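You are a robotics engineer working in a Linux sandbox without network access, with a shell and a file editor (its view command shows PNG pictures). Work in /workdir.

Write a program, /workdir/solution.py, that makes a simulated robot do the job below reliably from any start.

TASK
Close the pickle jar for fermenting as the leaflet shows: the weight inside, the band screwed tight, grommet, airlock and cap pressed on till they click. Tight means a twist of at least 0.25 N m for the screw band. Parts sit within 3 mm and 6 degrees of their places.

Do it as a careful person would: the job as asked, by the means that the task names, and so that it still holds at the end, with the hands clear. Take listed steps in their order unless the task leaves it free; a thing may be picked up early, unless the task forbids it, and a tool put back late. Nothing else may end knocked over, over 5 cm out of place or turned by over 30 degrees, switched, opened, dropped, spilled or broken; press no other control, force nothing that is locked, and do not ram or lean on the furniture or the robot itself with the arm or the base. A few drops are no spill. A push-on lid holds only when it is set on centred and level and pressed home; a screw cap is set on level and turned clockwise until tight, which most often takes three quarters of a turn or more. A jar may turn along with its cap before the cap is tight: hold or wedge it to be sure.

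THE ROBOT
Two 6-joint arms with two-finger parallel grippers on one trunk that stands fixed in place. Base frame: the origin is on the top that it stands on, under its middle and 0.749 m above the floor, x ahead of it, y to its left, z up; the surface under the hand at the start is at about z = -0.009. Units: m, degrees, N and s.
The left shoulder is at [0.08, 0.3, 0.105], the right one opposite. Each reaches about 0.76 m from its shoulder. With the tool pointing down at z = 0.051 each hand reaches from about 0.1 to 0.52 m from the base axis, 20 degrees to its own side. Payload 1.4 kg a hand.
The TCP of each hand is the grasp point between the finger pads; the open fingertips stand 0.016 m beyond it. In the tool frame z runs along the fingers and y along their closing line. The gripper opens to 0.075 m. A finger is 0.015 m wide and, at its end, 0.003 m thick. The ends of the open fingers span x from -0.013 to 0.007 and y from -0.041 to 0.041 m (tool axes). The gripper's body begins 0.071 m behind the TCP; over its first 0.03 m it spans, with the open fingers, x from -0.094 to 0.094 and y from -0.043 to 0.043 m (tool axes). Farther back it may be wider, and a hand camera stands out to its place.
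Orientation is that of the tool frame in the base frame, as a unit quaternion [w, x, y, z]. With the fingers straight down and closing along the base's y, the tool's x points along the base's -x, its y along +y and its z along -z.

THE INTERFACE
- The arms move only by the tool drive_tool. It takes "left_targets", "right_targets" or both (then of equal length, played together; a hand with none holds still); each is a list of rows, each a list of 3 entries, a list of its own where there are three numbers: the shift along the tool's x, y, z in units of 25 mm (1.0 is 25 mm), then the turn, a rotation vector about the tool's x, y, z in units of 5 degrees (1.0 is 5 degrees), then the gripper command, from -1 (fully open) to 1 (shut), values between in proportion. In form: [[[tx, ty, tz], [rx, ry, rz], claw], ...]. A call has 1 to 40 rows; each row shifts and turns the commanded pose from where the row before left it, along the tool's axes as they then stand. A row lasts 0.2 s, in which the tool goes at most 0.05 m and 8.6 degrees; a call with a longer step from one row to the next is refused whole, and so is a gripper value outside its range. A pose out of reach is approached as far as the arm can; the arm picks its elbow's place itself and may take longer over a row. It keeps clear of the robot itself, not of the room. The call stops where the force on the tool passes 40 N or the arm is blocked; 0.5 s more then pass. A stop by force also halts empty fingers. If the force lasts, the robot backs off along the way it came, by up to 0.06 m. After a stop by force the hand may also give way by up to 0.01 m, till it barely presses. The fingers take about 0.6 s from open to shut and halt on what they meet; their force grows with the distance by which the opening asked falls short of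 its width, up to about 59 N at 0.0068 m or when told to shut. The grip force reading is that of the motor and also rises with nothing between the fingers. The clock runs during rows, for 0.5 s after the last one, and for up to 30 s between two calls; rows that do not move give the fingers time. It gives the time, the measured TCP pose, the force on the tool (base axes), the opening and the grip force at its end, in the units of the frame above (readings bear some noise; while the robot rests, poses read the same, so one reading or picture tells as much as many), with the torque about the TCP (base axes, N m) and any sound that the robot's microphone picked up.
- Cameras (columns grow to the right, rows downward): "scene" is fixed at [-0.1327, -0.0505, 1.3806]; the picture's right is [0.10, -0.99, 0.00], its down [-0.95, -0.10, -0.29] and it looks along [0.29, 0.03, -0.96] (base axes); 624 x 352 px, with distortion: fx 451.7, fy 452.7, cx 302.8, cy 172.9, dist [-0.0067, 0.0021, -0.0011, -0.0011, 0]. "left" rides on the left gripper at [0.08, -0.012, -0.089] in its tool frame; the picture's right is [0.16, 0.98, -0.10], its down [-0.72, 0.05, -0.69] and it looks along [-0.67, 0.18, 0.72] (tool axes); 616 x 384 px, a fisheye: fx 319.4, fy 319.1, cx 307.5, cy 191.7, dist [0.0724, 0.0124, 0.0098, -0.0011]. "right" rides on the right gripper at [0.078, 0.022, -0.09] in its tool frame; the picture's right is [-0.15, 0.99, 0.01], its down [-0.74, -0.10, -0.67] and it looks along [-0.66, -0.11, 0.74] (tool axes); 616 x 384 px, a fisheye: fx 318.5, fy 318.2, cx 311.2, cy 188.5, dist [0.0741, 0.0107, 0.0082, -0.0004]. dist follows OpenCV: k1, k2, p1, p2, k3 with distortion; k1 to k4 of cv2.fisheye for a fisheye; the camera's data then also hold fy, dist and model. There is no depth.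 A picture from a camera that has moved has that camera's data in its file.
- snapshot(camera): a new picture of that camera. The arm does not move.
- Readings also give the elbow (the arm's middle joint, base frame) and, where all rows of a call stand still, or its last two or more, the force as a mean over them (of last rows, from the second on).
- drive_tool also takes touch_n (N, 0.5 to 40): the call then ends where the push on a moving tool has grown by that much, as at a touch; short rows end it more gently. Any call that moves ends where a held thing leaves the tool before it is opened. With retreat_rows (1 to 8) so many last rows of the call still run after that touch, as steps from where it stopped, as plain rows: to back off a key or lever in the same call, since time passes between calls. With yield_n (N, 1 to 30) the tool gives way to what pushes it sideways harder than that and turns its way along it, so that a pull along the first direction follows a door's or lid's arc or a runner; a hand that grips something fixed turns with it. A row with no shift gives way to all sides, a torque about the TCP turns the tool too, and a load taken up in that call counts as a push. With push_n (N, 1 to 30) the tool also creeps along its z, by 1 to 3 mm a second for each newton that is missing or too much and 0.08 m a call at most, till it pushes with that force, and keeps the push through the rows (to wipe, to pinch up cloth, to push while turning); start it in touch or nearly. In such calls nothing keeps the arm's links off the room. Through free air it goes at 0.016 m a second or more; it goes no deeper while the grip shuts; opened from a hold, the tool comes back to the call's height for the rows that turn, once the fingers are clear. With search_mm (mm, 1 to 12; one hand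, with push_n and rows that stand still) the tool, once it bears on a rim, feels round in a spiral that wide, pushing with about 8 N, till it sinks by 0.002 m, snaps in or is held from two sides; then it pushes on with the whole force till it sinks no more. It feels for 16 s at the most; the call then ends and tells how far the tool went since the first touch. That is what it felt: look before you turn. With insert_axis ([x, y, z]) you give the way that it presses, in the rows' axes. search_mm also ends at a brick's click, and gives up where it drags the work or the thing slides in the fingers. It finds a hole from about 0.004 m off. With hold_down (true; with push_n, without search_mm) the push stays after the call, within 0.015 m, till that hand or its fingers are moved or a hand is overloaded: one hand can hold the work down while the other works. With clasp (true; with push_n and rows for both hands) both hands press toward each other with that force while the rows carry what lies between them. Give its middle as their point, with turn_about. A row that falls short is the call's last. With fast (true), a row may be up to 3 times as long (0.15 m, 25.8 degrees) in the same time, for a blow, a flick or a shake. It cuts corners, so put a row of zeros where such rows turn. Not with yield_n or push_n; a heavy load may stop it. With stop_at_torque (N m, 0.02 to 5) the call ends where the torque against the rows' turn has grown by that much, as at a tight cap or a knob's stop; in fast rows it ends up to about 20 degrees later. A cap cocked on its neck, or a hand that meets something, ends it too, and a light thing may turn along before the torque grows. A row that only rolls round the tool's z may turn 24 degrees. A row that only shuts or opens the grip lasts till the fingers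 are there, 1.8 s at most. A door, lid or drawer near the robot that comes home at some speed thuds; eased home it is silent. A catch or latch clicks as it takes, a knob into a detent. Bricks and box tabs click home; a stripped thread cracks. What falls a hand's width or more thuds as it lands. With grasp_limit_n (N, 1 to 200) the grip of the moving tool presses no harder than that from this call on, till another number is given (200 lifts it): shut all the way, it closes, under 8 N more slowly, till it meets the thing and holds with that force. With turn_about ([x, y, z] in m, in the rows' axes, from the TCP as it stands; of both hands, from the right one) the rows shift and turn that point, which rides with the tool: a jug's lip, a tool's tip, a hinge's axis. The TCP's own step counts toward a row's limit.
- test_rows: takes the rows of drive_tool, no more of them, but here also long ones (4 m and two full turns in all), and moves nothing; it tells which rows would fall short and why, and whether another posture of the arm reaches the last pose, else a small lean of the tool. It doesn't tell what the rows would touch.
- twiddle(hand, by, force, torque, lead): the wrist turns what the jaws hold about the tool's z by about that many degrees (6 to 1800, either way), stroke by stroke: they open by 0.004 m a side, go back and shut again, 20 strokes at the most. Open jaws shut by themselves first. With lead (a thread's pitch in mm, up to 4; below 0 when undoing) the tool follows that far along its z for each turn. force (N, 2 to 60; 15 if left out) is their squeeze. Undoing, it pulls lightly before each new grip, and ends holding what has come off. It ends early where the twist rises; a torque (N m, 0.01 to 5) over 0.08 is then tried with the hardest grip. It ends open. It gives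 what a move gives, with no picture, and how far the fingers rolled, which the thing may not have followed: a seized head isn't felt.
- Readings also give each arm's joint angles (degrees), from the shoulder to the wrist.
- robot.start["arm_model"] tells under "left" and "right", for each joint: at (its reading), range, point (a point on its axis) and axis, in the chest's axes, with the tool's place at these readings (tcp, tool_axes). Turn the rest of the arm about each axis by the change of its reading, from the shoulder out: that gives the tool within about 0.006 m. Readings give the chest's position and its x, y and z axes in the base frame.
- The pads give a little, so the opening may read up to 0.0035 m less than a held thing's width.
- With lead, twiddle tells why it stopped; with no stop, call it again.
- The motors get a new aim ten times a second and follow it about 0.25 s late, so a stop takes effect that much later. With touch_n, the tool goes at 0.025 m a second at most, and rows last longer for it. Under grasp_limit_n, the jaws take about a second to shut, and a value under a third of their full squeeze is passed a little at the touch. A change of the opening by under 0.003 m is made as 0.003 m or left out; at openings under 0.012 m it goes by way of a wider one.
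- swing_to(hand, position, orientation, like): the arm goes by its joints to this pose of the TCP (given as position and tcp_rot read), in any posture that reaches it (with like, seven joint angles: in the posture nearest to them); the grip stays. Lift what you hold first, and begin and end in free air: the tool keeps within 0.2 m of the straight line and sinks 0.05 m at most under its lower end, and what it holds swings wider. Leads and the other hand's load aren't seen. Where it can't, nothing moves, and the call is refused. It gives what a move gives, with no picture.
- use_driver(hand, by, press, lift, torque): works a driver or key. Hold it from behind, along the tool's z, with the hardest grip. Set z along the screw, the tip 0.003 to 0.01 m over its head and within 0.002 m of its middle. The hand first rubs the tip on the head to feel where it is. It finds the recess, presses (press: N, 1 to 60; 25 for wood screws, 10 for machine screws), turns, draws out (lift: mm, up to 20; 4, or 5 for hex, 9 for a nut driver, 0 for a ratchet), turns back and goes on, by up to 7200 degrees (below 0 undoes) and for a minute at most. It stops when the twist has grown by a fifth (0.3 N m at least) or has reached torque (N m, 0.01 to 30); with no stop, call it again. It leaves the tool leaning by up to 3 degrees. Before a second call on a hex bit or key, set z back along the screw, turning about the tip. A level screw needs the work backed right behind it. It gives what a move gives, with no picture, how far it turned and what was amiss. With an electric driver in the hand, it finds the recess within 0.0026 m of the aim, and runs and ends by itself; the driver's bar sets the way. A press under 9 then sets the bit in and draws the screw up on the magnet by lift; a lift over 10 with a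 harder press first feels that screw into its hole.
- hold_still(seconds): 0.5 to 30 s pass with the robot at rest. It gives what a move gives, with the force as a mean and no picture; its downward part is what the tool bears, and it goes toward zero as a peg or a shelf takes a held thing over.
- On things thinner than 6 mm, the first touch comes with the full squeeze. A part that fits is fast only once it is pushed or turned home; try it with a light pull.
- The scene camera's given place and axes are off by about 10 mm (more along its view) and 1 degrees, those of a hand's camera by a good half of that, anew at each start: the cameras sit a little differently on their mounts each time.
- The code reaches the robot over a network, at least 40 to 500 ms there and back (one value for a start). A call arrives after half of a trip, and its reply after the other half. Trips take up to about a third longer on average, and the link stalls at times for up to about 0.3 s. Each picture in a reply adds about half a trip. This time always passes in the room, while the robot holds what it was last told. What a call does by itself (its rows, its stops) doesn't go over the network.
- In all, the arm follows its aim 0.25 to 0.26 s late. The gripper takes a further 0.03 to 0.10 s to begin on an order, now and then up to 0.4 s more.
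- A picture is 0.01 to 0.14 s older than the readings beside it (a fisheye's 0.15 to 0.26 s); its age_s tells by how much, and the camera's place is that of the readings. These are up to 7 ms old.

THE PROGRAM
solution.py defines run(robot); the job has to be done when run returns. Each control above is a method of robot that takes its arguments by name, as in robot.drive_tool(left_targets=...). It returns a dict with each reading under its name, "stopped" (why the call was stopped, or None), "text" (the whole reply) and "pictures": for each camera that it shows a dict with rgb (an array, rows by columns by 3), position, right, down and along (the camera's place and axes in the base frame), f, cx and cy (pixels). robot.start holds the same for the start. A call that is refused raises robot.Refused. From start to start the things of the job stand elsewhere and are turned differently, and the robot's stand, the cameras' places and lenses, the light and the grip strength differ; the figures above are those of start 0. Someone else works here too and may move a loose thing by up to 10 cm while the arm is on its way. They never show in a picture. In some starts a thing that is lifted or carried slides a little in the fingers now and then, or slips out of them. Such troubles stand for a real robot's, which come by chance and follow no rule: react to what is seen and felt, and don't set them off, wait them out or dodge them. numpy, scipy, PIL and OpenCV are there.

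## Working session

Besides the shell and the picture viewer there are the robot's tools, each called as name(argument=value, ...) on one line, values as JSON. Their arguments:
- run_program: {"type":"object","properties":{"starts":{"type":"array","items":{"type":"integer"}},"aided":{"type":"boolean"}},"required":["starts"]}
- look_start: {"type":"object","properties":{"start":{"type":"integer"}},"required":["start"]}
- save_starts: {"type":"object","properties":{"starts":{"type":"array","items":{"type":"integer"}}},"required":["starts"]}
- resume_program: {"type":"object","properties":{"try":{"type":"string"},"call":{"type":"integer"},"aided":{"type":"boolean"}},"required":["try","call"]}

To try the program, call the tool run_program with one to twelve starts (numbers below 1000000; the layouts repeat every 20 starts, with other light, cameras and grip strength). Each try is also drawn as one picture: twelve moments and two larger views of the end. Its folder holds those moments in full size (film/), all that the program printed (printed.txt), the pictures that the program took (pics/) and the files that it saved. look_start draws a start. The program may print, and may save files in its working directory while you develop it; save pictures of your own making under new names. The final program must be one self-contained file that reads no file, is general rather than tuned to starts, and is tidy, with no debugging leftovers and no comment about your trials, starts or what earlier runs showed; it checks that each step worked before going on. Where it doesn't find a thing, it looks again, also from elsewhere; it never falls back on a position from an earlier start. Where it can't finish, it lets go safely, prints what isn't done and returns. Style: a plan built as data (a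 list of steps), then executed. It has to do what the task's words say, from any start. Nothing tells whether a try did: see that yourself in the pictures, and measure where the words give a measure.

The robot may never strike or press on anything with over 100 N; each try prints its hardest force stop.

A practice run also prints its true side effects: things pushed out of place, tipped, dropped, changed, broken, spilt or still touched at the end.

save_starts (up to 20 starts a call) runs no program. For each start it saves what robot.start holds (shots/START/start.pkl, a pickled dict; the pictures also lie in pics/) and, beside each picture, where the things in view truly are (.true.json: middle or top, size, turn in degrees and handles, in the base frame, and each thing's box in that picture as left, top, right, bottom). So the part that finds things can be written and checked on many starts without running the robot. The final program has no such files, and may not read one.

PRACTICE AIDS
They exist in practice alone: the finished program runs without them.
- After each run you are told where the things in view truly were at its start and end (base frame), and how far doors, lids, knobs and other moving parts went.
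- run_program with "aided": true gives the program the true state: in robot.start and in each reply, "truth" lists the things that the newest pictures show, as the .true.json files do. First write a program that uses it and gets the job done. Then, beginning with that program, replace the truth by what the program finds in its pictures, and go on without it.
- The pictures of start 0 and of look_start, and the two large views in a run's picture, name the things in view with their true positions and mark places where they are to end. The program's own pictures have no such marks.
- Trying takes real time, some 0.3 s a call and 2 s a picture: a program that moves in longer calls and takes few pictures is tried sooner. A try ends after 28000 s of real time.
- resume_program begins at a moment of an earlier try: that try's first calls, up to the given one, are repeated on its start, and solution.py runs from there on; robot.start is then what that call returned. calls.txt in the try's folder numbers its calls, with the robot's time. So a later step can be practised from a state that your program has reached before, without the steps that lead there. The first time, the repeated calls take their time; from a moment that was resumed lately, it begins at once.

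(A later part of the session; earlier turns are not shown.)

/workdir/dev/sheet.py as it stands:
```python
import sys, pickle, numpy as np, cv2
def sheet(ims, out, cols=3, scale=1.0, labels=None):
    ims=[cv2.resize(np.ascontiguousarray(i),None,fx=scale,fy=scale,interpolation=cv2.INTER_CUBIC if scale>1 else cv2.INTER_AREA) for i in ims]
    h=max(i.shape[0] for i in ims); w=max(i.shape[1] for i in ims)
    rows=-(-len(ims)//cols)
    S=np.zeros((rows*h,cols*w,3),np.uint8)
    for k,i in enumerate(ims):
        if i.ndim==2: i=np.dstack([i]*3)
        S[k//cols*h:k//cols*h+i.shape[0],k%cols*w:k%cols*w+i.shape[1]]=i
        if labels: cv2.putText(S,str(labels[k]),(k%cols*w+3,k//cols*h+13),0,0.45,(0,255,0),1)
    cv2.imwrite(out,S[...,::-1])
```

```bash
cd /workdir && cat src/s6_cell.py src/s7_hands.py
```

```text
# ---------------------------------------------------------------- planning and looking

# Joint angles of the left arm in degrees; the right arm mirrors them.
PARKED, ASIDE = (45, 114, -78, -1, 0, 0), (95, 80, -30, -3, 0, 0)
SURVEY = [(28, 106, -85, 0, -42, -83), (-15, 106, -85, 0, -42, -83), (-15, 110, -87, -7, 0, 0),
          (-52, 112, -88, -2, 0, 0), (-62, 106, -85, 0, 42, 83)]
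YAWS = np.arange(-180, 180, 7.5) * DEG
# What the robot wants kept free: a gap between its arms, and a box of this half size round the base of each.
BERTH, GUARD = 0.022, np.array([0.042, 0.1, 0.066])


class Workcell:
    """Both arms and the scene camera, with the moves and looks that every skill is made of."""

    def __init__(self, robot):
        self.link, self.scene_camera, self.world = Link(robot), FixedCamera(), None
        self.arms = [Arm(self.link, 'left'), Arm(self.link, 'right')]
        self.tours = dict.fromkeys(self.arms, 0)
        self.berth = BERTH

    def other(self, arm):
        return self.arms[arm.side == 'left']

    def look(self, arm=None):
        """A view from an arm's camera, or from the scene camera."""
        view = arm.look() if arm else View(self.link.picture('scene'), self.scene_camera)
        view.arms = [body for each in self.arms
                     for body in each.model.bodies(each.joints, each.width)[:2 if each is arm else None]]
        return view

    def room(self, arm, joints, opening=None, ignore=(), low=False, alone=False):
        """The least gap that an arm leaves at each of several postures; if alone, once the other arm is aside."""
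        middles, radii = arm.spheres(joints, max(arm.width, arm.opening) if opening is None else opening)
        other = self.other(arm)
        others, other_radii = other.spheres(other.posture(ASIDE) if alone else other.joints, other.width)
        berth = BERTH if alone else self.berth
        between = [((cdist(points, others) - other_radii).min(1) - radii).min() - berth for points in middles]
        as_read = middles + (arm.model.linkage.pose(joints)[0] - arm.model.pose(joints).place)[:, None]
        guards = [(box_distance(as_read - each.model.linkage.base, GUARD) - radii)[:, radii < 0.045].min(1)
                  for each in self.arms]
        things = self.world.room(middles[:, :-1], radii[:-1], ignore, low & (radii[:-1] < 0.02))
        return np.min([things, arm.own_room(joints, middles, radii), between, *guards], 0)

    def way_out(self, arm, joints):
        """Postures that lead up from a given one, each as far from everything as a short step can get."""
        postures, steps = [joints], 0.015 * inclined((0, 25, 50), 45)
        while len(postures) < 12 and self.room(arm, postures[-1][None]) < 0.03:
            tool = arm.model.pose(postures[-1])
            options = np.array([arm.model.joints(arm.within_reach(tool.shifted(step))) for step in steps])
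            postures.append(options[np.argmax(self.room(arm, options) - (arm.model.slack(options) < 0))])
        return postures

    def routes(self, arm, goal):
        """Yields paths of joint angles to a goal, the low and plain ones first."""
        for exits in (lambda joints: [joints], lambda joints: self.way_out(arm, joints)):
            leaving, arriving = exits(arm.joints), exits(goal)[::-1]
            ends = leaving[-1], arriving[0]
            lowest = min(arm.model.pose(joints).place[2] for joints in ends)
            for height, reach in [(-1, 1), *product(np.arange(lowest + 0.02, 0.39, 0.025), (1, 0.26, 0.2))]:
                raised = [arm.raised(joints, height, 1) for joints in ends]
                drawn_in = [arm.raised(joints, height, reach) for joints in ends]
                yield arm.path([*leaving, raised[0], *drawn_in, raised[1], *arriving])

    def route(self, arm, goal):
        """The first path to a goal that keeps well clear of everything, or else the clearest one, or None."""
        ends = np.array([arm.joints, goal])
        if not self.world:
            return arm.path(ends)
        end_rooms, end_places = self.room(arm, ends) - MM, arm.model.pose(ends).place * FLAT
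        best, best_lack = None, np.inf
        for path in self.routes(arm, goal):
            room, gone = self.room(arm, path), cdist(arm.model.pose(path).place * FLAT, end_places)
            lack = (np.minimum(0.015, (end_rooms + 0.3 * gone).min(1)) - room).max()
            if lack < 0:
                return path
            if lack < best_lack and room.min() > min(3 * MM, end_rooms.min() - 2 * MM):
                best, best_lack = path, lack
        return best

    def travel(self, arm, goal):
        """Moves an arm to a posture, after the other one if that is in the way."""
        if self.world and self.room(arm, goal[None]) < min(0.012, self.room(arm, goal[None], alone=True)):
            self.make_way(arm, goal)
        path = self.route(arm, goal)
        if path is None:
            self.make_way(arm, goal)
            path = self.route(arm, goal)
        self.pursue(arm, path)

    def make_way(self, arm, goal):
        """Parks the other arm, or leans it right aside if an arm has to work near its shoulder."""
        other, ends = self.other(arm), arm.model.pose(np.array([arm.joints, goal])).place
        self.park(other, ASIDE if norm((ends - other.model.linkage.base) * FLAT).min() < 0.3 else PARKED)

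    def park(self, arm, posture=PARKED):
        if min(abs(arm.posture(each) - arm.joints).max() for each in (posture, ASIDE)) > 5 * DEG:
            self.pursue(arm, self.route(arm, arm.posture(posture)))

    def pursue(self, arm, path):
        if path is None:
            raise Setback('there is no free way for the arm')
        if arm.follow(path):
            self.berth = min(self.berth + 0.015, 0.05)
            raise Setback('the arm was stopped on its way')

    def best_posture(self, arm, tools, costs, rate):
        """The index and the cost of the best of an array of tool poses; rate gives more costs for those in reach."""
        joints = arm.model.joints(tools)
        slack = arm.model.slack(joints)
        costs = costs + abs(joints[:, 4]) + 0.7 * abs(joints[:, 5]) + 3 * np.maximum(0, 8 * DEG - slack)
        usable = np.flatnonzero((slack > 2 * DEG) & np.isfinite(costs))
        if not len(usable):
            return 0, np.inf
        costs = costs[usable] + rate(tools[usable], joints[usable])
        return usable[costs.argmin()], costs.min()

    def watch(self, arm, point, beside=None):
        """Aims an empty hand's camera at a point between its open fingers, across the view of the other hand."""
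        yaws, pitches, distances = grid(YAWS[::2], np.arange(3, 45, 8) * DEG, np.arange(0.19, 0.4, 0.02)).T
        axes, eye = hand_axes(yaws, pitches), arm.model.mount.place
        rays = apply(axes, unit([0.018, 0, 0.03] - eye))
        tools = Pose(point - along(distances, rays) - apply(axes, eye), axes)
        other = self.other(arm)
        costs = 20 * distances
        if beside:
            costs += 4 * dot(rays, unit(point - other.model.camera_on(other.tool).place)) ** 2
        others, radii = other.spheres(other.joints, other.width)

        def rate(poses, joints):
            lines = point + along(np.arange(0.04, 0.18, 0.02)[:, None], unit(poses.place + apply(poses.axes, eye) - point))
            hidden = (cdist(lines.reshape(-1, 3), others) - radii).reshape(len(lines), len(joints), -1).min((0, 2))
            hidden = np.minimum(hidden, self.world.room(np.swapaxes(lines[1:], 0, 1), 0))
            cramped = self.room(arm, joints, FULL_OPENING) < 0.014
            return np.where(cramped, np.inf, 150 * np.maximum(0, 0.02 - hidden) + 0.2 * abs(joints - arm.joints).sum(1))

        index, cost = self.best_posture(arm, tools, costs, rate)
        if np.isfinite(cost):
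            arm.opening = FULL_OPENING
            self.travel(arm, arm.model.joints(tools[index]))
        return np.isfinite(cost)

    def tour(self, arm):
        """Views of the table from an empty hand, from somewhat different places each time."""
        views, veer = [], (0, 8, -7, 4)[self.tours[arm] % 4] * DEG * np.eye(6)[0]
        self.tours[arm] += 1
        arm.opening = 0.0
        for joints in arm.posture(SURVEY) + veer:
            with suppress(Setback):
                if not self.world or self.room(arm, joints[None], alone=True) > 0.012:
                    self.travel(arm, joints)
                    views.append(self.look(arm))
        self.park(arm)
        return views

    def survey(self, _):
        """Looks over the table from many places, calibrates the arms and finds the parts."""
        self.world = None
        for arm in self.arms:
            arm.opening = 0.0
            arm.follow(arm.path([arm.joints, arm.raised(arm.joints, 0.2, 1), arm.raised(arm.joints, 0.27, 0.22),
                                 arm.posture(PARKED)]))
        views = [self.look()] + [view for arm in self.arms for view in self.tour(arm)]
        world = World(views, self.arms)
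        if sum(world.note(part, world.search(views, part)) for part in PARTS) < len(PARTS) - 2:
            raise Setback('too few of the parts were seen')
        self.world = world

    def confirm(self, part):
        """Tells whether the nearest empty hand that can get a close view sees a part where it is thought to be."""
        world, middle = self.world, self.world.poses[part].at(part.shape.middle)
        for arm in sorted(self.arms, key=lambda each: norm(each.model.linkage.base - middle)):
            if not arm.load and self.watch(arm, middle):
                views = [self.look(arm)]
                pose = world.match(views, part, world.ways_to_rest(part, middle), 0.014)
                return world.note(part, world.right_way_round(views, part, pose, 2 * world.poses[part].axis), 1.5)
        return False

    def find(self, part):
        """Looks for a part: from where the cameras are, from all round, and from close to whatever might be it."""
        world, views = self.world, [self.look(arm) for arm in (None, *self.arms)]
        for arm in (None, *(each for each in self.arms if not each.load)):
            with suppress(Setback):
                views += self.tour(arm) + [self.look()] if arm else []
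            world.poses[part] = likeliest = world.search(views, part)
            with suppress(Setback):
                if likeliest.support > 1.5 * part.proof or likeliest.support > 0.4 * part.proof and self.confirm(part):
                    return
        if not world.note(part, world.poses.pop(part)):
            raise Setback(f'the {part.name} is nowhere to be seen')


# ---------------------------------------------------------------- taking and setting down

LIGHT_GRIP, FIRM_GRIP = 8, 50  # newtons
TIPPED = 7 * DEG  # a part that seems to lean less than this stands level
HOPELESS = 40  # the cost of a part that cannot be gripped at all
STEEP = 42 * DEG  # the greatest pitch of the hand at which it can press a part down


def crowding(room):
    """The cost of leaving little room round the hand."""
    return np.where(room < 1.5 * MM, np.inf, 300 * np.maximum(0, 0.012 - room))


def stretching(joints):
    """The cost of a nearly straight elbow, with which the hand cannot be placed finely."""
    return 7 * np.maximum(0, joints[:, 2] + 52 * DEG)


class Handler(Workcell):
    """Picks parts up however they lie, and sets them down."""

    def __init__(self, robot):
        super().__init__(robot)
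        self.failed_grips = []

    @contextmanager
    def trying(self, tool):
        """Remembers a grip if what is done with it fails, so that another one is tried next."""
        self.failed_grips.append(tool)
        yield
        self.failed_grips.pop()

    def pitch_costs(self, arm, part, foot):
        """Pitches of the hand from a part's axis, and their costs, if its foot has to be held at a given place.

        With no such place, they tell how hard it will be to stand the part upright.
        """
        if foot is None:
            pitches = np.arange(-145, 170, 5)
            return pitches * DEG, abs(pitches - 10) / 12 + np.interp(abs(pitches), (50, 70, 135, 170), (0, 9, 9, 17))
        pitches = np.arange(10, 68 if part is AIRLOCK else 40, 2) * DEG
        axes = hand_axes(arm.bearing_to(foot), pitches)
        pitches = pitches[arm.slack(Pose(foot + part.grip.height * UP - apply(axes, PINCH), axes)) > 6 * DEG]
        return pitches, 8 * pitches

    def choose_grip(self, arm, part, foot, near=0.0):
        """The cost of the best grip on a part, and its tool pose. near is the cost of moving the joints."""
        pose, grip = self.world.poses[part], part.grip
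        pitches, costs = self.pitch_costs(arm, part, foot)
        if not len(pitches):
            return np.inf, None
        axes = frame(pose.axis) @ hand_axes(*grid(YAWS, pitches).T)
        slant = np.minimum(abs(axes[:, 2, 1]) * grip.opening / 2, (3 + 3 * norm(pose.axis * FLAT) ** 2) * MM)
        pinch, lowest = pose.at(grip.height), pose.to_world(part.shape.hull)[:, 2].min() + 2 * MM + PINCH_HEIGHT + slant
        tools = Pose(pinch - apply(axes, PINCH + arm.sign * grip.offset * LEFT), axes)
        tools = tools.shifted(along(np.maximum(0, lowest - pinch[2]), UP))
        from_above = (axes[:, 2, 2] < -0.6) & (axes[:, 2, 0] < (0.42 if grip.offset else 0.65))
        costs = np.where(from_above, np.tile(costs, len(YAWS)) + 150 * slant, np.inf)
        for failed in self.failed_grips:
            costs += 3 * (norm(tools.place - failed.place) < 0.04) * (abs(axes[..., 1] @ failed.axes[:, 1]) > 0.92)
        ignore = [part, JAR] if self.world.on_jar(pinch) else [part]

        def rate(poses, joints):
            backed = arm.model.joints(poses.shifted(-0.025 * poses.axis))
            room = np.minimum(*(self.room(arm, each, grip.opening, ignore, low=True, alone=True)
                                for each in (joints, backed)))
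            return crowding(room) + stretching(joints) + near * abs(joints - arm.joints).sum(1)

        index, cost = self.best_posture(arm, tools, costs, rate)
        return cost + 4 * abs(norm((pose.place - arm.model.linkage.base) * FLAT) - 0.3), tools[index]

    def fetch_cost(self, part, foot=None):
        """How hard it is to get a part into a good grip, at once or by way of setting it down elsewhere."""
        cost = min(HOPELESS, *(self.choose_grip(arm.unloaded(), part, foot)[0] for arm in self.arms))
        return cost if foot is None or cost < 7 else min(cost, 5 + self.fetch_cost(part))

    def examine(self, arm, part):
        """Looks at a part from close by and notes how it lies. Tells whether it stands level on the ground."""
        world, view = self.world, self.look(arm)
        known = world.poses.pop(part)
        guesses = world.ways_to_rest(part, known.at(part.shape.middle)) + [known]
        pose = world.right_way_round([view], part, world.match([view], part, guesses, 0.014, 0.7), 2 * known.axis)
        if pose.support < 2 * part.proof:
            pose = best_of([pose, world.search([view], part)])
        if not world.note(part, pose):
            raise Setback(f'the {part.name} is not where it was')
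        middle = pose.at(part.shape.middle)
        level = world.ways_to_rest(part, middle * FLAT)[0]
        if angle_between(pose.axis, UP) > TIPPED or abs(level.place - pose.place)[2] > 6 * MM:
            return False
        world.poses[part] = Pose(middle - part.shape.middle * UP, np.eye(3), doubt=depth_doubt(view, part.shape, middle))
        self.weigh_height(part, level.place[2], 1.5 * MM)
        return True

    def weigh_height(self, part, height, doubt):
        """Corrects where a picture showed a part to be by what else is known of the height of its foot."""
        pose = self.world.poses[part]
        pose.place = blend([(pose.place, pose.doubt), (pose.place * FLAT + height * UP, scatter(UP, doubt, 0.1))])

    def grasp(self, part, foot=None):
        """Grips a part so that its foot can be held at a given place. Returns the arm, or None if neither can."""
        for _ in range(4):
            offers = {arm: self.choose_grip(arm, part, foot) for arm in self.arms}
            arm = min(offers, key=lambda each: offers[each][0])
            cost, planned = offers[arm]
            if cost > (HOPELESS if foot is None else min(16, self.fetch_cost(part, foot))):
                return None
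            self.make_way(arm, arm.model.joints(planned))
            arm.opening = part.grip.opening
            with self.trying(planned):
                self.travel(arm, arm.model.joints(arm.within_reach(planned.shifted(-0.045 * planned.axis))))
            level = self.examine(arm, part)
            cost, tool = self.choose_grip(arm, part, foot, near=2)
            change = tool.seen_from(planned)
            if np.isfinite(cost) and norm(change.place) < 0.02 and norm(turn_vector(change.axes)) < 20 * DEG:
                with self.trying(tool):
                    self.close_on(arm, part, tool, level)
                return arm
        raise Setback(f'the pictures do not agree on how the {part.name} lies')

    def close_on(self, arm, part, tool, level):
        """Brings the open fingers from close by to a tool pose, and shuts them on the part."""
        grip = part.grip
        arm.settle(tool.shifted(-0.008 * tool.axis), 1.5 * MM)
        if level and part not in (JAR, WEIGHT, AIRLOCK) and self.can_touch_ground(arm, part, tool):
            tool = self.feel_ground(arm, part, tool)
        else:
            arm.move(tool, pace=4 * MM)
            if arm.force[2] > 9 and arm.height_over(tool) < 4 * MM:
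                tool = tool.shifted((arm.height_over(tool) + MM) * UP)
        for _ in range(3):
            arm.settle(tool, MM, pace=4 * MM)
            arm.set_fingers(0.0, LIGHT_GRIP)
            if arm.height_over(tool) < 1.5 * MM:
                break
            arm.set_fingers(grip.opening)
        hold = self.world.poses[part].seen_from(arm.tool)
        arm.set_fingers(0.0, grip.force)
        if not 0.5 * grip.width < arm.width < grip.width + 0.01:
            raise Setback(f'the fingers did not close on the {part.name}')
        del self.world.poses[part]
        centring = (arm.sign * grip.offset - hold.at(grip.tip)[1]) * LEFT
        arm.load, arm.hold = part, Pose(hold.place + centring, frame(hold.axis))

    def take(self, part, foot=None):
        """The same, and lifts the part."""
        arm = self.grasp(part, foot)
        if arm:
            tool = arm.tool
            with self.trying(tool):
                arm.move(tool.shifted(0.014 * UP), pace=5 * MM)
                arm.move(tool.shifted(0.03 * UP))
            self.check_hold(arm, self.look(arm), lengthwise=0.5 * MM, across=3 * MM)
        return arm

    def can_touch_ground(self, arm, part, tool):
        lowered = arm.model.joints(tool.shifted(-part.grip.tip * UP))
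        return -0.65 < tool.axes[2, 0] < 0.45 and self.room(arm, lowered[None], ignore=[part], low=True) > MM

    def feel_ground(self, arm, part, tool):
        """Touches the ground beside a part with the open fingers, and corrects the part's place and the grip by that."""
        pose = self.world.poses[part]
        error, before = arm.lower(tool.shifted(-part.grip.tip * UP), 4, 5 * MM), pose.place
        if error > max(5 * MM, part.grip.tip):
            raise Setback(f'the fingers did not come down beside the {part.name}')
        if abs(error) < 5 * MM:
            self.weigh_height(part, before[2] + error, 0.2 * MM)
        return tool.shifted(pose.place - before)

    def check_hold(self, arm, view, lengthwise=1.5 * MM, across=0.6 * MM):
        """Sees how the part sits between the fingers, given how sure its place along and across its axis is."""
        part, tool, held = arm.load, arm.tool, arm.held
        if arm.width < 0.8 * part.grip.width:
            return
        swings = turn(grid(spread(12, 12) if part.grip.offset else [0], spread(40, 4), [0]) * DEG)
        guesses = [held] + [tool.carrying(arm.hold.turned(each, PINCH)) for each in swings]
        tip = part.grip.tip
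        seen = sight(view, part.shape, guesses, 7 * MM, part.grip.play, tip)
        if seen.support > part.proof:
            slide, doubt, prior = seen.at(tip) - held.at(tip), seen.doubt[:3, :3], scatter(held.axis, lengthwise, across)
            if slide @ np.linalg.solve(doubt + prior, slide) > 5:
                prior += scatter(tool.axes[:, 1], 0.0, 4 * MM)
            arm.hold = seen.shifted(blend([(np.zeros(3), doubt), (-slide, prior)])).seen_from(tool)

    def let_go(self, arm, target, pushing=False):
        """Opens the fingers, unless pushing only after easing off, and lifts the hand. Notes where the part was left."""
        part, rest = arm.load, target.shifted(arm.height_over(target) * UP) if pushing else arm.ease_off(target)
        self.world.poses[part], arm.load = arm.held, None
        arm.set_fingers(part.grip.width + 0.009)
        arm.move(rest.shifted(0.016 * UP), pace=6 * MM)
        arm.move(rest.shifted(0.016 * UP - 0.03 * rest.axis))

    def holding_at(self, arm, pose):
        """The tool pose, facing away from the arm's base, that holds its load at a pose."""
        tool = Pose(pose.place, frame(pose.axis)).carrying(upright(np.zeros(3)).seen_from(arm.hold))
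        yaw = arm.bearing_to(pose.place) + np.pi / 2 - bearing(tool.axes[:, 1])
        return tool.turned(about(pose.axis, yaw), pose.place)

    def spot_costs(self, part, spots, arms):
        """How bad places are for standing a part: crowded, on the board's edge, near the mast or out of best reach."""
        world = self.world
        spots = spots * FLAT + along(world.ground(spots), UP)
        room = world.room(spots[..., None, :] + along([0.04, 0.11], UP), np.array([0, 0.04]), [part], low=True)
        reach = np.max([abs(norm(spots - arm.model.linkage.base) - 0.37) for arm in arms], 0)
        return (reach + 0.8 * np.maximum(0, part.shape.radius + 0.065 - room) + (room < part.shape.radius + 0.022)
                + (abs(world.beyond_board(spots)) < part.shape.radius + 8 * MM) + np.maximum(0, 0.25 - spots[..., 0]))

    def free_spots(self, part, arms, count):
        chart = Chart(0.01, np.array([[0.21, -0.3], [0.45, 0.31]]))
        return [spot + self.world.ground(spot) * UP
                for spot, _ in chart.peaks(-self.spot_costs(part, chart.points, arms), count, 0.035)]

    def regrip_cost(self, part, pose):
        """How hard it would be to stand a part up that is left at a pose."""
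        self.world.poses[part] = pose
        cost = self.fetch_cost(part)
        del self.world.poses[part]
        return cost

    def way_down(self, arm, spot, drop, lying):
        """The cost of the best way to leave the held part at a spot, letting it fall by drop, and its tool pose."""
        part, outward = arm.load, heading(arm.bearing_to(spot))
        level, yaws = self.holding_at(arm, upright(spot)), about(UP, YAWS[::4 if lying else 2])
        if lying:
            onward = [self.regrip_cost(part, self.world.resting(part.shape, spot, axis)) for axis in yaws @ outward]
            costs = {side * (90 * DEG + miss): np.roll(onward, len(yaws) // 2 * (side < 0)) + 10 * abs(miss)
                     for side in (1, -1) for miss in spread(20, 10) * DEG}
        else:
            costs = {tilt: np.full(len(yaws), 14 * abs(tilt) / part.shape.toppling)
                     for tilt in spread(0.75 * part.shape.toppling, 5 * DEG)}
        tools = []
        for tipping in about(np.cross(UP, outward), list(costs)):
            rest = self.world.resting(part.shape, spot, tipping @ UP)
            tools.append(level.turned(tipping, spot).shifted(rest.place - spot + drop * UP).turned(yaws, spot))
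        tools = Pose(np.vstack([tool.place for tool in tools]), np.vstack([tool.axes for tool in tools]))

        def rate(_, joints):
            return crowding(self.room(arm, joints, part.grip.opening, low=True, alone=True)) + stretching(joints)

        index, cost = self.best_posture(arm, tools, np.concatenate(list(costs.values())), rate)
        return cost, tools[index]

    def set_down(self, arm, spot=None):
        """Stands the held part on a free spot as nearly upright as the hand can hold it, or else lays it down."""
        part = arm.load
        spots = self.free_spots(part, [arm], 2) + self.free_spots(part, self.arms, 2) if spot is None else [spot]
        lyings = {AIRLOCK: [True], GROMMET: [False, True], FLOAT: [False, True]}.get(part, [False])
        for drop, lying in product([0] if part is JAR else [0, 0.02, 0.045, 0.07, 0.09], lyings):
            cost, target = min((self.way_down(arm, each, drop, lying) for each in spots), key=lambda way: way[0])
            if np.isfinite(cost):
                self.travel(arm, arm.model.joints(arm.within_reach(target.shifted(0.025 * UP))))
                arm.settle(target.shifted(8 * MM * UP), 2 * MM)
                arm.lower(target, 10 if part is JAR else 3, 6 * MM)
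                return self.let_go(arm, target)
        self.leave(arm)
        raise Setback(f'there is no way to stand the {part.name} up')

    def leave(self, arm):
        """Lowers the held part on to whatever is under it, and lets go."""
        target = arm.tool.shifted((self.world.table - arm.held.place[2]) * UP)
        arm.lower(target, 6, 6 * MM)
        self.let_go(arm, target)

    def rearrange(self, part):
        """Moves a part that cannot be gripped well as it lies, or else a neighbour that is in the way."""
        poses = self.world.poses
        gaps = {each: norm((pose.place - poses[part].place) * FLAT) for each, pose in poses.items()
                if each is part or each not in (AIRLOCK, JAR)}
        for each in sorted(gaps, key=gaps.get):
            arm = gaps[each] < 0.11 and self.take(each)
            if arm:
                with self.trying(arm.tool):
                    return self.set_down(arm)
        del poses[part]
        raise Setback(f'there is no way to grip the {part.name}')

    def fetch(self, part, foot):
        """Gets a part into a hand, in a grip in which its foot can be brought to a place. Returns the arm."""
        for arm in self.arms:
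            tool = arm.load is part and self.holding_at(arm, upright(foot))
            if tool and arm.slack(tool) > 2 * DEG and angle_between(tool.axis, -UP) < STEEP:
                return arm
            if arm.load:
                self.set_down(arm)
        if part not in self.world.poses:
            self.find(part)
        for _ in range(4):
            arm = self.take(part, foot)
            if arm:
                return arm
            self.rearrange(part)
        raise Setback(f'there is no good grip on the {part.name}')
```

```bash
cd /workdir && cat src/s8_job.py
```

```text
# ---------------------------------------------------------------- the skills of the job

THREAD_LEAD = 3.8 * MM / (2 * np.pi)
TIGHT = 0.33  # newton metres: the twist that is asked for, and a margin for the wrist's friction
PRESS = 30  # newtons


class Job(Handler):
    """The steps of closing the jar. Each one ends by checking its result, and raises a Setback if that is wrong."""

    def station_cost(self, spot):
        """How awkward the rest of the job is if the jar stands at a spot."""
        poses = self.world.poses
        jar, poses[JAR] = poses[JAR], upright(spot)
        grips = [self.fetch_cost(step.part, spot + step.clearance * UP)
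                 for step in PLAN if step.part in poses and step.part is not JAR]
        poses[JAR] = jar
        return sum(grips) + 40 * self.spot_costs(JAR, spot, self.arms)

    def station_jar(self, _=None, leeway=1.6):
        """Sees to it that the jar stands level and clear of other things, where both arms can work on it."""
        if JAR not in self.world.poses:
            self.find(JAR)
        jar = self.world.poses[JAR]
        spots = self.free_spots(JAR, self.arms, 8)
        here, *there = (self.station_cost(spot) for spot in [jar.place] + spots)
        if AIRLOCK not in self.world.fitted and (here > min(there) + leeway or angle_between(jar.axis, UP) > TIPPED):
            spot = spots[np.argmin(there)]
            arm = self.fetch(JAR, spot + 0.03 * UP)
            self.set_down(arm, spot)
            if not self.examine(arm, JAR):
                raise Setback('the jar does not stand level')
        self.place_jar(self.world.poses[JAR].at(JAR.shape.middle))

    def hemmed_in(self, step):
        """Tells whether a step's part lies on the table where it cannot be gripped."""
        poses = self.world.poses
        loose = step.part in poses and not self.world.on_jar(poses[step.part].place)
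        return loose and self.fetch_cost(step.part, poses[JAR].at(step.clearance)) >= HOPELESS

    def place_jar(self, point):
        self.world.poses[JAR] = self.world.standing(point)

    def sight_seat(self, arm, reach):
        """Where a hand's own camera shows the jar's top to be, as measured from the held part, and how sure that is."""
        shape, view = self.world.seat_shape(), self.look(arm)
        self.check_hold(arm, view)
        view = view.without(arm.held.to_world(arm.load.shape.hull))
        seat = sight(view, shape, [self.world.poses[JAR]], reach, 0.3 * DEG, shape.height)
        if seat.support < self.world.seat_proof():
            del self.world.poses[JAR]
            raise Setback('the jar is not where it was')
        return [(seat.at(shape.height), seat.doubt[:3, :3] + depth_doubt(view, arm.load.shape, arm.held.place))]

    def sight_gap(self, arm):
        """The same from the other hand's camera, which sees how far the part is from the first one."""
        part, shape, jar = arm.load, self.world.seat_shape(), self.world.poses[JAR]
        view, hand, held = self.look(self.other(arm)), hand_bodies(arm.tool, arm.width), arm.held
        seat = sight(view.without(*hand, held.to_world(part.shape.hull)), shape, [jar], 8 * MM, 0.3 * DEG, shape.height)
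        view.eye = view.eye + jar.at(shape.height) - seat.at(shape.height)
        slides = along(spread(7, 1.5) * MM, unit(held.place - arm.model.camera_on(arm.tool).place))
        guesses = [held] + [held.shifted(slide) for slide in slides]
        seen = sight(view.without(*hand), part.shape, guesses, 3 * MM, 2 * part.grip.play, 0.0)
        if seat.support < self.world.seat_proof() or seen.support < 0.8 * part.proof:
            return []
        return [(jar.at(shape.height) + held.place - seen.place, (seat.doubt + seen.doubt)[:3, :3])]

    def over_seat(self, arm, height):
        return self.holding_at(arm, upright(self.world.poses[JAR].at(arm.load.seat + height)))

    def present(self, step):
        """Fetches a step's part and holds it level and centred just over its seat. Returns the arm."""
        part, world = step.part, self.world
        if JAR not in world.poses or self.hemmed_in(step):
            self.station_jar(leeway=8)
        arm = self.fetch(part, world.poses[JAR].at(step.clearance))
        self.travel(arm, arm.model.joints(arm.within_reach(self.over_seat(arm, step.entry + 0.025))))
        self.place_jar(blend(self.sight_seat(arm, 0.015)))
        top = world.poses[JAR].at(world.seat_shape().height)
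        sightings = [(top, scatter(UP, 1.5 * MM, 3 * MM))]
        arm.move(self.over_seat(arm, step.entry + 0.014))
        watched = self.watch(self.other(arm), world.poses[JAR].at(part.seat + step.entry), beside=arm)
        for _ in range(3):
            arm.settle(self.over_seat(arm, step.entry + 8 * MM), MM)
            sightings += self.sight_seat(arm, 7 * MM) + (self.sight_gap(arm) if watched else [])
            self.place_jar(blend(sightings))
            if norm((arm.held.place - world.poses[JAR].place) * FLAT) < 1.5 * MM:
                break
        arm.hold = arm.held.shifted((top - blend(sightings)) * UP).seen_from(arm.tool)
        return arm

    def views_of_top(self, part):
        """Yields a view of a part's seat from each hand, with the jar's pose as that view shows it."""
        jar, height = self.world.poses[JAR], part.seat + part.shape.height
        whole = self.world.seat_shape(*[part] * (part is not FLOAT))
        for arm in sorted(self.arms, key=lambda each: norm(each.tool.place - jar.at(height))):
            if self.watch(arm, jar.at(height)):
                view = self.look(arm)
                yield view, sight(view, whole, [jar], 0.014, 0.3 * DEG, height)

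    def inspect(self, part):
        """Tells by both hands' cameras whether a part sits in its place on the jar, and notes where it is."""
        world, jar = self.world, self.world.poses[JAR]
        layer, below = stack([part]), world.seat_shape()
        layer, below = (Turned(layer.sections + below.sections, shape.rims, shape.walls) for shape in (layer, below))
        middle, gaps, tilts = part.seat + part.shape.middle, [], []
        for view, whole in self.views_of_top(part):
            guesses = [whole.turned(swing(UP, axis), whole.at(middle)) for axis in inclined((0, 7, 14), 45)]
            seen = sight(view, layer, guesses, 5 * MM, 3 * DEG, middle)
            seat = fit([view], below, upright(seen.at(middle) - middle * UP), 2 * MM, 0.4 * DEG, pivot=middle)
            if seen.support > 0.7 * part.proof and part.likeness([view], seen.shifted(part.seat * seen.axis)) > 0.1:
                gaps.append((seen.at(middle) - seat.at(middle), (seen.doubt + seat.doubt)[:3, :3]))
                tilts.append((np.cross(UP, seen.axis), seen.doubt[3:, 3:]))
        if not gaps:
            return False
        seated = upright(jar.at(part.seat))
        world.poses[part] = seated.turned(turn(blend(tilts)), jar.at(middle)).shifted(blend(gaps))
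        return norm(blend(gaps)) < 3 * MM and norm(blend(tilts)) < 5 * DEG

    def glimpse(self, part):
        """Tells whether a part shows through the mouth of what it was dropped into, without standing out of it."""
        shares = [[part.likeness([view], jar.shifted((part.seat + rise) * UP)) for rise in (0, 0.02)]
                  for view, jar in self.views_of_top(part)]
        inside, above = np.max(shares + [[0, 0]], 0)
        return inside > 0.04 and above < 0.35

    def accept(self, part):
        self.world.poses.pop(part, None)
        self.world.fitted.append(part)

    def check_level(self, arm):
        """Makes sure that what the held part bears on has not tipped it in the fingers."""
        self.check_hold(arm, self.look(arm))
        if angle_between(arm.held.axis, UP) > 12 * DEG:
            raise Setback(f'the {arm.load.name} has tipped in the fingers')

    def seek(self, arm, step, doubtful=False):
        """Lowers the held part into its seat; where it bears on the rim, tries the next likeliest place.

        If doubtful, only a rim that was felt counts, and not its expected height. Returns the pose that was aimed for.
        """
        centred, rim = self.over_seat(arm, step.release), step.entry - step.release
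        offsets, snaps = grid(spread(6, 0.3), spread(3, 0.3), [0]) * MM, self.link.snaps
        odds = np.exp(-norm(offsets / [1.5 * MM, 0.7 * MM, 1]))
        offsets, heights, tried = offsets @ about(UP, -arm.bearing_to(centred.place)), [], []

        def tap(offset):
            target, clear = centred.shifted(offset), max([rim, *heights]) + 3 * MM
            if heights:
                arm.move(arm.tool.shifted((clear - arm.height_over(target)) * UP))
            arm.settle(target.shifted(clear * UP), 0.5 * MM)
            heights.append(arm.lower(target, 5, MM))
            tried.append((arm.tool.place - centred.place) * FLAT)

        for _ in range(8 if doubtful else 14):
            tap(offsets[odds.argmax()])
            odds *= 1 - 0.95 * np.exp(-(norm(offsets - tried[-1]) / (1.1 * MM)) ** 4)
            sunk = max([-np.inf if doubtful else rim, *heights]) - 2.5 * MM
            if self.link.snaps == snaps and heights[-1] >= sunk > min(heights):
                tap(tried[np.argmin(heights)])
            if self.link.snaps > snaps or heights[-1] < sunk:
                if self.link.snaps == snaps:
                    self.check_level(arm)
                return centred.shifted(tried[-1])
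        if doubtful:
            return self.seek(arm, step)
        raise Setback(f'the {step.part.name} does not go in')

    def lay_in(self, step):
        part, world = step.part, self.world
        if not (part in world.poses and world.on_jar(world.poses[part].place) and self.inspect(part)):
            arm = self.present(step)
            self.let_go(arm, self.seek(arm, step))
            if not self.inspect(part):
                raise Setback(f'the {part.name} does not sit in its place')
        self.accept(part)

    def drop_in(self, step):
        part, world = step.part, self.world
        if not (part in world.poses and world.on_jar(world.poses[part].place) and self.glimpse(part)):
            arm = self.present(step)
            self.let_go(arm, self.seek(arm, step))
            if not self.glimpse(part):
                raise Setback(f'the {part.name} has not dropped into its place')
        self.accept(part)

    def press_in(self, step):
        """Presses a part on till it clicks, and again while that has shaken one of the push fits loose."""
        if step.part not in self.world.fitted:
            self.snap_on(step)
        for _ in range(3):
            if self.link.snaps - self.link.pops < step.clicks:
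                self.press_again(step.part)
        if self.link.snaps - self.link.pops < step.clicks:
            raise Setback('a push fit has come loose')

    def snap_on(self, step):
        part, arm = step.part, self.present(step)
        snaps = self.link.snaps
        for doubtful in (False, True):
            target = self.seek(arm, step, doubtful)
            if self.link.snaps > snaps or angle_between(target.axis, -UP) > STEEP:
                break
            arm.set_fingers(0.0, FIRM_GRIP)
            if self.link.snaps == snaps:
                arm.lower(target, PRESS, 0.016)
            if self.link.snaps > snaps:
                break
            arm.ease_off(target)
            self.check_level(arm)
        self.let_go(arm, target, pushing=part is not GROMMET)
        if self.link.snaps == snaps and part is not AIRLOCK:
            self.push_home(arm, part, target)
        if self.link.snaps == snaps:
            raise Setback(f'the {part.name} did not click')
        self.accept(part)

    def push_home(self, arm, part, target):
        """Presses with the fingertips on the top of a part that was let go at a pose."""
        top = target.shifted(self.world.poses[part].at(part.shape.height) - target.to_world(FINGERTIP))
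        arm.move(top.shifted(0.016 * UP))
        arm.set_fingers(0.45 * part.grip.width)
        arm.settle(top.shifted(8 * MM * UP), MM)
        arm.lower(top, PRESS, 0.018)
        arm.move(arm.ease_off(top).shifted(0.025 * UP))

    def press_again(self, part):
        """Grips the topmost part where it sits, and presses it down with all that is under it."""
        world = self.world
        world.fitted.remove(part)
        world.poses[part] = upright(world.poses[JAR].at(part.seat))
        try:
            arm = self.grasp(part, world.poses[part].place)
            if arm:
                target = arm.tool
                arm.set_fingers(0.0, FIRM_GRIP)
                arm.lower(target, PRESS, 0.016)
                self.let_go(arm, target, pushing=part is not GROMMET)
        finally:
            self.accept(part)

    def screw_on(self, step):
        arm = self.present(step)
        grip = self.seek(arm, step)
        self.park(self.other(arm))
        self.twist(arm, grip, -20 * DEG, 6)
        tight, strokes = False, 0
        while not tight and strokes < 14:
            grip, sweep = self.regrip_band(arm, grip, -1)
            strokes += 1
            if self.twist(arm, grip, sweep + 10 * DEG, 22, stop_at_torque=TIGHT) or arm.moment[2] > 0.7 * TIGHT:
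                self.twist(arm, arm.ease_off(self.as_turned(arm, grip)), -10 * DEG, 27)
                tight = arm.moment[2] > TIGHT
        self.let_go(arm, self.as_turned(arm, grip))
        self.place_jar(self.world.poses[BAND].place)
        if tight and self.inspect(BAND):
            return self.accept(BAND)
        self.park(self.other(arm))
        self.travel(arm, arm.model.joints(arm.within_reach(grip.shifted(0.03 * UP))))
        for _ in range(min(strokes, 7) + 1):
            grip, sweep = self.regrip_band(arm, grip, 1)
            self.twist(arm, grip, sweep, 27 if tight else 8)
            tight = False
        self.let_go(arm, self.as_turned(arm, grip))
        raise Setback('the band did not screw down tight and level')

    def as_turned(self, arm, grip):
        """A grip on the band, turned about the band's axis as far as the hand has got."""
        angle = bearing(arm.tool.axes[:, 1]) - bearing(grip.axes[:, 1])
        return grip.turned(about(UP, angle), grip.to_world(PINCH))

    def regrip_band(self, arm, grip, sense):
        """Takes the band anew, for as long a turn as the arm can make in a sense. Returns that grip and turn."""
        if arm.load:
            arm.ease_off(self.as_turned(arm, grip))
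            self.world.poses[BAND], arm.load = upright(arm.held.place), None
        arm.set_fingers(FULL_OPENING)
        view, felt = self.look(arm), self.world.poses[BAND]
        seen = sight(view, BAND.shape, [felt], 6 * MM, 2 * DEG, BAND.grip.height)
        if seen.support < BAND.proof:
            raise Setback('the band is not where it was')
        centre = blend([(seen.at(BAND.grip.height), seen.doubt[:3, :3]), (felt.at(BAND.grip.height), np.eye(3) * 2e-6)])
        yaws = sense * spread(60, 5) * DEG
        pitch = min([angle_between(grip.axis, -UP), *self.pitch_costs(arm, BAND, centre)[0]])
        axes = hand_axes(arm.bearing_to(centre) + yaws, pitch)
        tools = Pose(centre - apply(axes, PINCH), axes)
        room = self.room(arm, arm.model.joints(tools), FULL_OPENING, [JAR, BAND])
        usable = (arm.slack(tools) > 4 * DEG) & (room > 5 * MM)
        stretch = max(np.split(np.arange(len(yaws)), np.flatnonzero(~usable)), key=len)[1:]
        if len(stretch) < 6:
            raise Setback('there is no room to turn the band')
        arm.settle(tools[stretch[0]], MM)
        arm.set_fingers(0.0, BAND.grip.force)
        del self.world.poses[BAND]
        arm.load, arm.hold = BAND, upright(centre - BAND.grip.height * UP).seen_from(tools[stretch[0]])
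        return tools[stretch[0]], yaws[stretch[-1]] - yaws[stretch[0]]

    def twist(self, arm, grip, angle, push, **options):
        """Turns the held band, pressing the jar down so that it cannot turn along. Tells whether that was stopped."""
        depth, centre = 0.0, grip.to_world(PINCH)
        while arm.force[2] < push and depth < 0.03:
            depth += np.clip((push + 2 - arm.force[2]) / 3000, 1.5 * MM, 6 * MM)
            arm.move(grip.shifted(-depth * UP), push=min(push, 2000 * depth))
        aims = [arm.command(grip.turned(about(UP, each), centre).shifted((THREAD_LEAD * each - depth) * UP), push)
                for each in stepped(0, angle, int(abs(angle) / (3 * DEG)) + 1)]
        return arm.drive(aims + aims[-1:] * 2, **options)

    def recover(self):
        """Draws both hands back from whatever they were doing, and notes where a lost part will have landed."""
        for arm in self.arms:
            part, arm.dropped = arm.dropped, None
            if part and self.world.on_jar(arm.held.place):
                self.world.poses[part] = upright(self.world.poses[JAR].at(part.seat + 4 * MM))
            with suppress(Setback):
                if not arm.load and arm.opening < arm.width - 2 * MM:
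                    arm.set_fingers(arm.width + 0.012)
                if self.world and self.room(arm, arm.joints[None]) < 0.01:
                    arm.move(arm.tool.shifted(0.035 * UP))

    def withdraw(self):
        """Sets down whatever is still held, if need be right where it is, and takes both hands clear."""
        for put_away, arm in product((self.set_down, self.set_down, self.leave), self.arms):
            try:
                if arm.load:
                    put_away(arm)
                self.park(arm)
            except Setback:
                self.recover()


# ---------------------------------------------------------------- the plan

@dataclass(frozen=True)
class Step:
    """entry and release are heights over the part's seat: where it clears what it goes into, and where it is let go.

    clicks is how many push fits have to be home at the end of the step.
    """
    words: str
    skill: object
    part: Part = None
    entry: float = 0.0
    release: float = 0.0
    clicks: int = 0

    @property
    def clearance(self):
        """How high over the jar's foot the hand must be able to hold the part's foot."""
        return self.part.seat + self.entry + 6 * MM


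ATTEMPTS = 8
PLAN = [
    Step('look over the table', Job.survey),
    Step('stand the jar where both hands reach it', Job.station_jar, JAR),
    Step('lay the weight into the jar', Job.lay_in, WEIGHT, entry=0.026),
    Step('lay the sealing ring on the rim', Job.lay_in, RING, entry=0.005, release=0.001),
    Step('lay the lid on the ring', Job.lay_in, LID, entry=0.006, release=0.001),
    Step('screw the band tight', Job.screw_on, BAND, entry=0.018, release=0.007),
    Step('press the grommet into the lid', Job.press_in, GROMMET, entry=0.006, clicks=1),
    Step('press the airlock into the grommet', Job.press_in, AIRLOCK, entry=0.013, clicks=2),
    Step('put the float into the airlock', Job.drop_in, FLOAT, entry=0.035, release=0.023),
    Step('press the cap on the airlock', Job.press_in, CAP, entry=0.009, clicks=3),
]


def carry_out(job, step):
    for _ in range(ATTEMPTS):
        try:
            step.skill(job, step)
            return True
        except (Setback, LookupError, ValueError) as setback:
            print(f'Setback: {setback}.')
            job.recover()
    return False


def run(robot):
    job, steps = Job(robot), list(PLAN)
    while steps and carry_out(job, steps[0]):
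        steps.pop(0)
    job.withdraw()
    print('Not done: ' + '; '.join(step.words for step in steps) if steps else 'The jar is closed.')
```

```bash
cd /workdir && cat dev/common.py && cat dev/t_twin.py && cat dev/t18.py && cat dev/inject.py && ls runs | tail -15
```

```text
import pickle,json,glob,sys,os,time
os.environ['OMP_NUM_THREADS']=os.environ['OPENBLAS_NUM_THREADS']='1'
for _f in sorted(glob.glob('/workdir/src/s[0-9]_*.py')): exec(compile(open(_f).read(),_f,'exec'))
from sheet import sheet
cv2.setNumThreads(1)
np.set_printoptions(linewidth=220,suppress=True,precision=2)
NAMES={'pickle jar':'jar','glass weight':'weight','sealing ring':'ring','vented lid':'lid','airlock float':'float','screw band':'band','grommet':'grommet','airlock':'airlock','airlock cap':'cap','pickling board':'board','pickling leaflet':'leaflet'}
def rd(r,h): return Pose(np.array(r[h+'_position']),Rotation.from_quat(np.roll(r[h+'_tcp_rot'],-1)).as_matrix())
def survey_log(s): return pickle.load(open(glob.glob(f'/workdir/runs/01[01]_start{s}/log.pkl')[0],'rb'))
def crop(view, P, size=310, marks=True, pad=24):
    U = view.project(P); u = (U.max(0) + U.min(0)) / 2; k = size / (np.ptp(U, axis=0).max() + pad)
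    M = np.array([[-k, 0, size / 2 + k * u[0]], [0, -k, size / 2 + k * u[1]]])
    im = cv2.warpAffine(view.image, M, (size, size), flags=cv2.INTER_CUBIC)
    im = (255 * (im / max(np.percentile(im, 99.5),1)).clip(0, 1) ** 0.7).astype(np.uint8)
    if marks:
        for p,c in zip(U @ M[:, :2].T + M[:, 2],sample(view.clear,U)): cv2.circle(im, tuple((p * 16).astype(int)), 8, (0, 0, 255) if c>.5 else (255,0,255), -1, cv2.LINE_AA, 4)
    return im
def overlay(view, P, im=None, col=(0,255,255)):
    im = view.image.clip(0,255).astype(np.uint8) if im is None else im
    for p in view.project(P):
        if abs(p).max()<2000: cv2.circle(im, tuple((p * 16).astype(int)), 10, col, -1, cv2.LINE_AA, 4)
    return im
def pmap(f,xs):
    import multiprocessing as mp
    with mp.get_context('fork').Pool(2) as p: return p.map(f,xs,1)
def load_survey(s):
    L=survey_log(s); st=L[0]; M={}
    for i,h in enumerate(('left','right')):
        K=Linkage(st['arm_model'][h],np.array(st['chest position']))
        M[h]=ArmModel(K,rd(st,h),View(st['pictures'][h]),st[h+'_gripper_width'])
    M['scene']=FixedCamera()
    V=[View(L[3]['pictures']['scene'],M['scene'])]
    for e in L[4:]:
        h=e['cam']; V.append(M[h].view(e['pictures'][h],e['read'][h+'_gripper_width']))
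    for e in L[1:3]:
        h=e['cam']; V.append(M[h].view(e['pictures'][h],e['read'][h+'_gripper_width']))
    for v,e in zip(V,L[3:]):
        v.arms=[x for h in('left','right') for x in M[h].bodies(M[h].linkage.joints(rd(e['read'],h).place,rd(e['read'],h).axes),e['read'][h+'_gripper_width'])[:2 if e['cam']==h else None]]
    T={}
    for e in L: T.update({NAMES[t['name']]:t for t in e['truth'] if t['name'] in NAMES})
    return M,V,T
def foot(t): return np.r_[t['centre'][:2],t['foot_top_z'][0]]
def calibrated(s):
    M,V,T=load_survey(s); E,b=pickle.load(open('/workdir/dev/cal.pkl','rb'))[s]; b=Pose(*b)
    for h in M: M[h].errors=E[h]
    for v in V: v.place()
    tb=T['board']; G=b.carrying(Pose(np.zeros(3),np.eye(3)).seen_from(Pose(foot(tb)+.015*UP,about(UP,tb['yaw']*DEG))))
    return M,V,T,b,G
def run_views(path,s):
    M,V,T,b,G=calibrated(s); out=[]
    for e in pickle.load(open(f'/workdir/runs/{path}_start{s}/log.pkl','rb')):
        T=dict(T); T.update({NAMES[t['name']]:t for t in e.get('truth',[]) if t['name'] in NAMES})
        h=e.get('cam')
        if h in('left','right') and e['read']:
            v=M[h].view(e['pictures'][h],e['read'][h+'_gripper_width']); v.tag=e['tag']; v.T=T; v.side=h; v.w=e['read'][h+'_gripper_width']; out.append(v)
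    return M,out,b,G
class Fake:
    class Refused(Exception): pass
BY={p.name:p for p in PARTS}; BY['pickle jar']=JAR
def _p(x): return x and Pose(*x)
def rundir(run,s): return f'/workdir/runs/{run:03d}_start{s}'
class Replay:
    def __init__(self,run,s=None):
        self.dir=rundir(run,s) if s is not None else run; self.rec=pickle.load(open(self.dir+'/rec.pkl','rb')); self.looks=pickle.load(open(self.dir+'/looks.pkl','rb'))
        self.files=sorted((f for f in glob.glob(self.dir+'/pics/*.png') if not f.split('/')[-1].startswith('000_')),key=lambda f:int(f.split('/')[-1].split('_')[0]))
        r=Fake(); r.start=self.rec[0][2]
        for c,p in r.start['pictures'].items(): p['rgb']=cv2.imread(f'{self.dir}/pics/000_{c}.png')[...,::-1]
        self.job=Job(r); self.name=self.dir.split('/')[-1].replace('_start',':')
    def at(self,n):
        L=n if isinstance(n,dict) else next(l for l in self.looks if l['n']==n); J=self.job
        for a in J.arms:
            d=L['arms'][a.side]; a.reading=_p(d['reading']); a.width=a.opening=d['width']; a.load=BY.get(d['load']); a.hold=_p(d['hold']); a.model.errors=d['errors']; a.model.cast=d['cast']
        J.scene_camera.errors,J.scene_camera.cast=L['scene']
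        w=L['world']
        if w:
            W=J.world=World.__new__(World); W.board=_p(w['board']); W.fixtures=[(a.model.stand.to_world(a.model.linkage.base), FOOT_PLATE) for a in J.arms]+list(MAST); W.leaflet=_p(w['leaflet']); W.table=W.board.place[2]-BOARD_SIZE[2]; W.poses={BY[k]:_p(v) for k,v in w['poses'].items()}; W.fitted=[BY[k] for k in w['fitted']]
        pic=dict(self.rec[L['n']][2]['pictures'][L['side']]); f=self.files[L['pic']-1]; assert L['side'] in f; pic['rgb']=cv2.imread(f)[...,::-1]
        arm={a.side:a for a in J.arms}.get(L['side'])
        v=arm.model.view(pic,arm.width) if arm else View(pic,J.scene_camera)
        v.arms=[b for e in J.arms for b in e.model.bodies(e.joints,e.width)[:2 if e is arm else None]]
        v.arm=arm; v.T={NAMES.get(k,k):t for k,t in L['truth'].items()}; v.L=L
        return v
def rundirs(*runs): return [d for r in runs for d in sorted(glob.glob(f'/workdir/runs/{r:03d}_start*')) if os.path.exists(d+'/looks.pkl')]
exec(open('common.py').read())
import re
def one(d):
    R=Replay(d); out=[]
    notes={int(m[1]):(m[2],np.array(m[3].split(),float)) for m in re.finditer(r'^ *(\d+) +note (.*?) True s\S+ \((.*?)\)',open(d+'/log.txt').read(),re.M)}
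    for L in R.looks:
        if L['caller']!='examine' or L['n'] not in notes: continue
        p=BY[notes[L['n']][0]]
        v=R.at(L); J=R.job; W=J.world
        if p not in W.poses: continue
        J.look=lambda a:v; got=[]; note=W.note; W.note=lambda part,pose,*a:(got.append(pose),note(part,pose,*a))[1]
        try: J.examine(v.arm,p)
        except Setback: pass
        pose=got[-1]; t=v.T[NAMES.get(p.name,p.name)]
        out.append((p.name,R.name,L['n'],round(angle_between(pose.axis,UP)/DEG),t['tilt'],round(pose.support,2),(pose.at(p.shape.middle)*1e3-notes[L['n']][1]).round(1),'closed' if pose.axis@(v.eye-pose.place)>0 else 'open'))
    return out
O=sum(pmap(one,rundirs(*map(int,sys.argv[1:]))),[])
print(len(O))
for o in O:
    if abs(o[3]-o[4])>4 or o[4]>45 or norm(o[6])>2 : print(*o)
exec(open('common.py').read())
I=[]
for a in sys.argv[1:]:
    r,s,*ns=a.split(':'); R=Replay(int(r),s)
    for n in ns:
        v=R.at(int(n)); J=R.job; W=J.world; J.look=lambda a:v; got=[]; note=W.note; W.note=lambda part,pose,*a:(got.append(pose),note(part,pose,*a))[1]
        p=min(W.poses,key=lambda p:norm(W.poses[p].at(p.grip.height)-v.arm.tool.at(.056)))
        try: J.examine(v.arm,p)
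        except Setback: pass
        im=crop(v,p.shape.edges(v,got[-1])[0],260,pad=50); cv2.putText(im,f"{n} s{got[-1].support:.2f} t{angle_between(got[-1].axis,UP)/DEG:.0f}/{v.T[NAMES.get(p.name,p.name)]['tilt']}",(2,12),0,.45,(0,255,0),1); I.append(im)
sheet(I,'/workdir/v/a.png',6)

_LAY = {0: [0.297, 0.159, 0.44, 0.055], 1: [0.296, 0.099, 0.36, -0.094], 2: [0.35, 0.045, 0.458, -0.111], 3: [0.212, 0.128, 0.29, -0.267], 4: [0.153, 0.052, 0.293, -0.198], 5: [0.339, 0.068, 0.407, -0.167], 6: [0.4, 0.05, 0.287, -0.151], 7: [0.394, 0.193, 0.372, -0.123], 8: [0.3, -0.174, 0.42, -0.111], 9: [0.172, 0.171, 0.392, -0.267], 10: [0.229, 0.039, 0.281, -0.202], 11: [0.226, -0.187, 0.357, -0.069], 12: [0.293, -0.085, 0.455, -0.13], 13: [0.285, 0.157, 0.391, -0.01], 14: [0.28, 0.072, 0.419, -0.194], 15: [0.268, -0.153, 0.3, -0.313], 16: [0.388, 0.034, 0.431, -0.222], 17: [0.286, -0.033, 0.409, -0.261], 18: [0.446, 0.125, 0.356, -0.172], 19: [0.193, -0.049, 0.274, -0.167]}
_MAXCALLS = 1500
_WHAT = {1: (CAP, FLOAT), 8: (LID, GROMMET), 14: (RING, AIRLOCK), 15: (BAND, WEIGHT), 18: (CAP, GROMMET), 19: (LID, FLOAT), 17: (BAND, AIRLOCK), 12: (RING, WEIGHT)}
def _mess(job, step):
    sig = _D.truth['pickle jar']['centre'][:2] + _D.truth['airlock cap']['centre'][:2]
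    if not hasattr(_D, 'todo'): _D.todo = list(_WHAT.get(min(_LAY, key=lambda k: norm(np.array(_LAY[k]) - sig)), ()))
    while _D.todo:
        part = _D.part = _D.todo.pop()
        pitches = np.arange(-60, 60, 5) * DEG
        job.pitch_costs = lambda *a: (pitches, 10 * abs(pitches + 50 * DEG))
        try: arm = job.take(part)
        finally: del job.pitch_costs
        if arm:
            arm.hold = arm.hold.turned(about(LEFT, np.pi), arm.hold.at(part.shape.middle))
            job.set_down(arm)
            del job.world.poses[part]
            job.park(arm); job.look(); print('MESSED', part.name, _rel(part))
            job.find(part)
PLAN.insert(1, Step('mess', _mess))
024_start97
025_start95
026_start95
027_start102
027_start114
027_start115
027_start117
027_start81
027_start83
027_start88
027_start89
027_start92
027_start96
027_start98
027_start99
```

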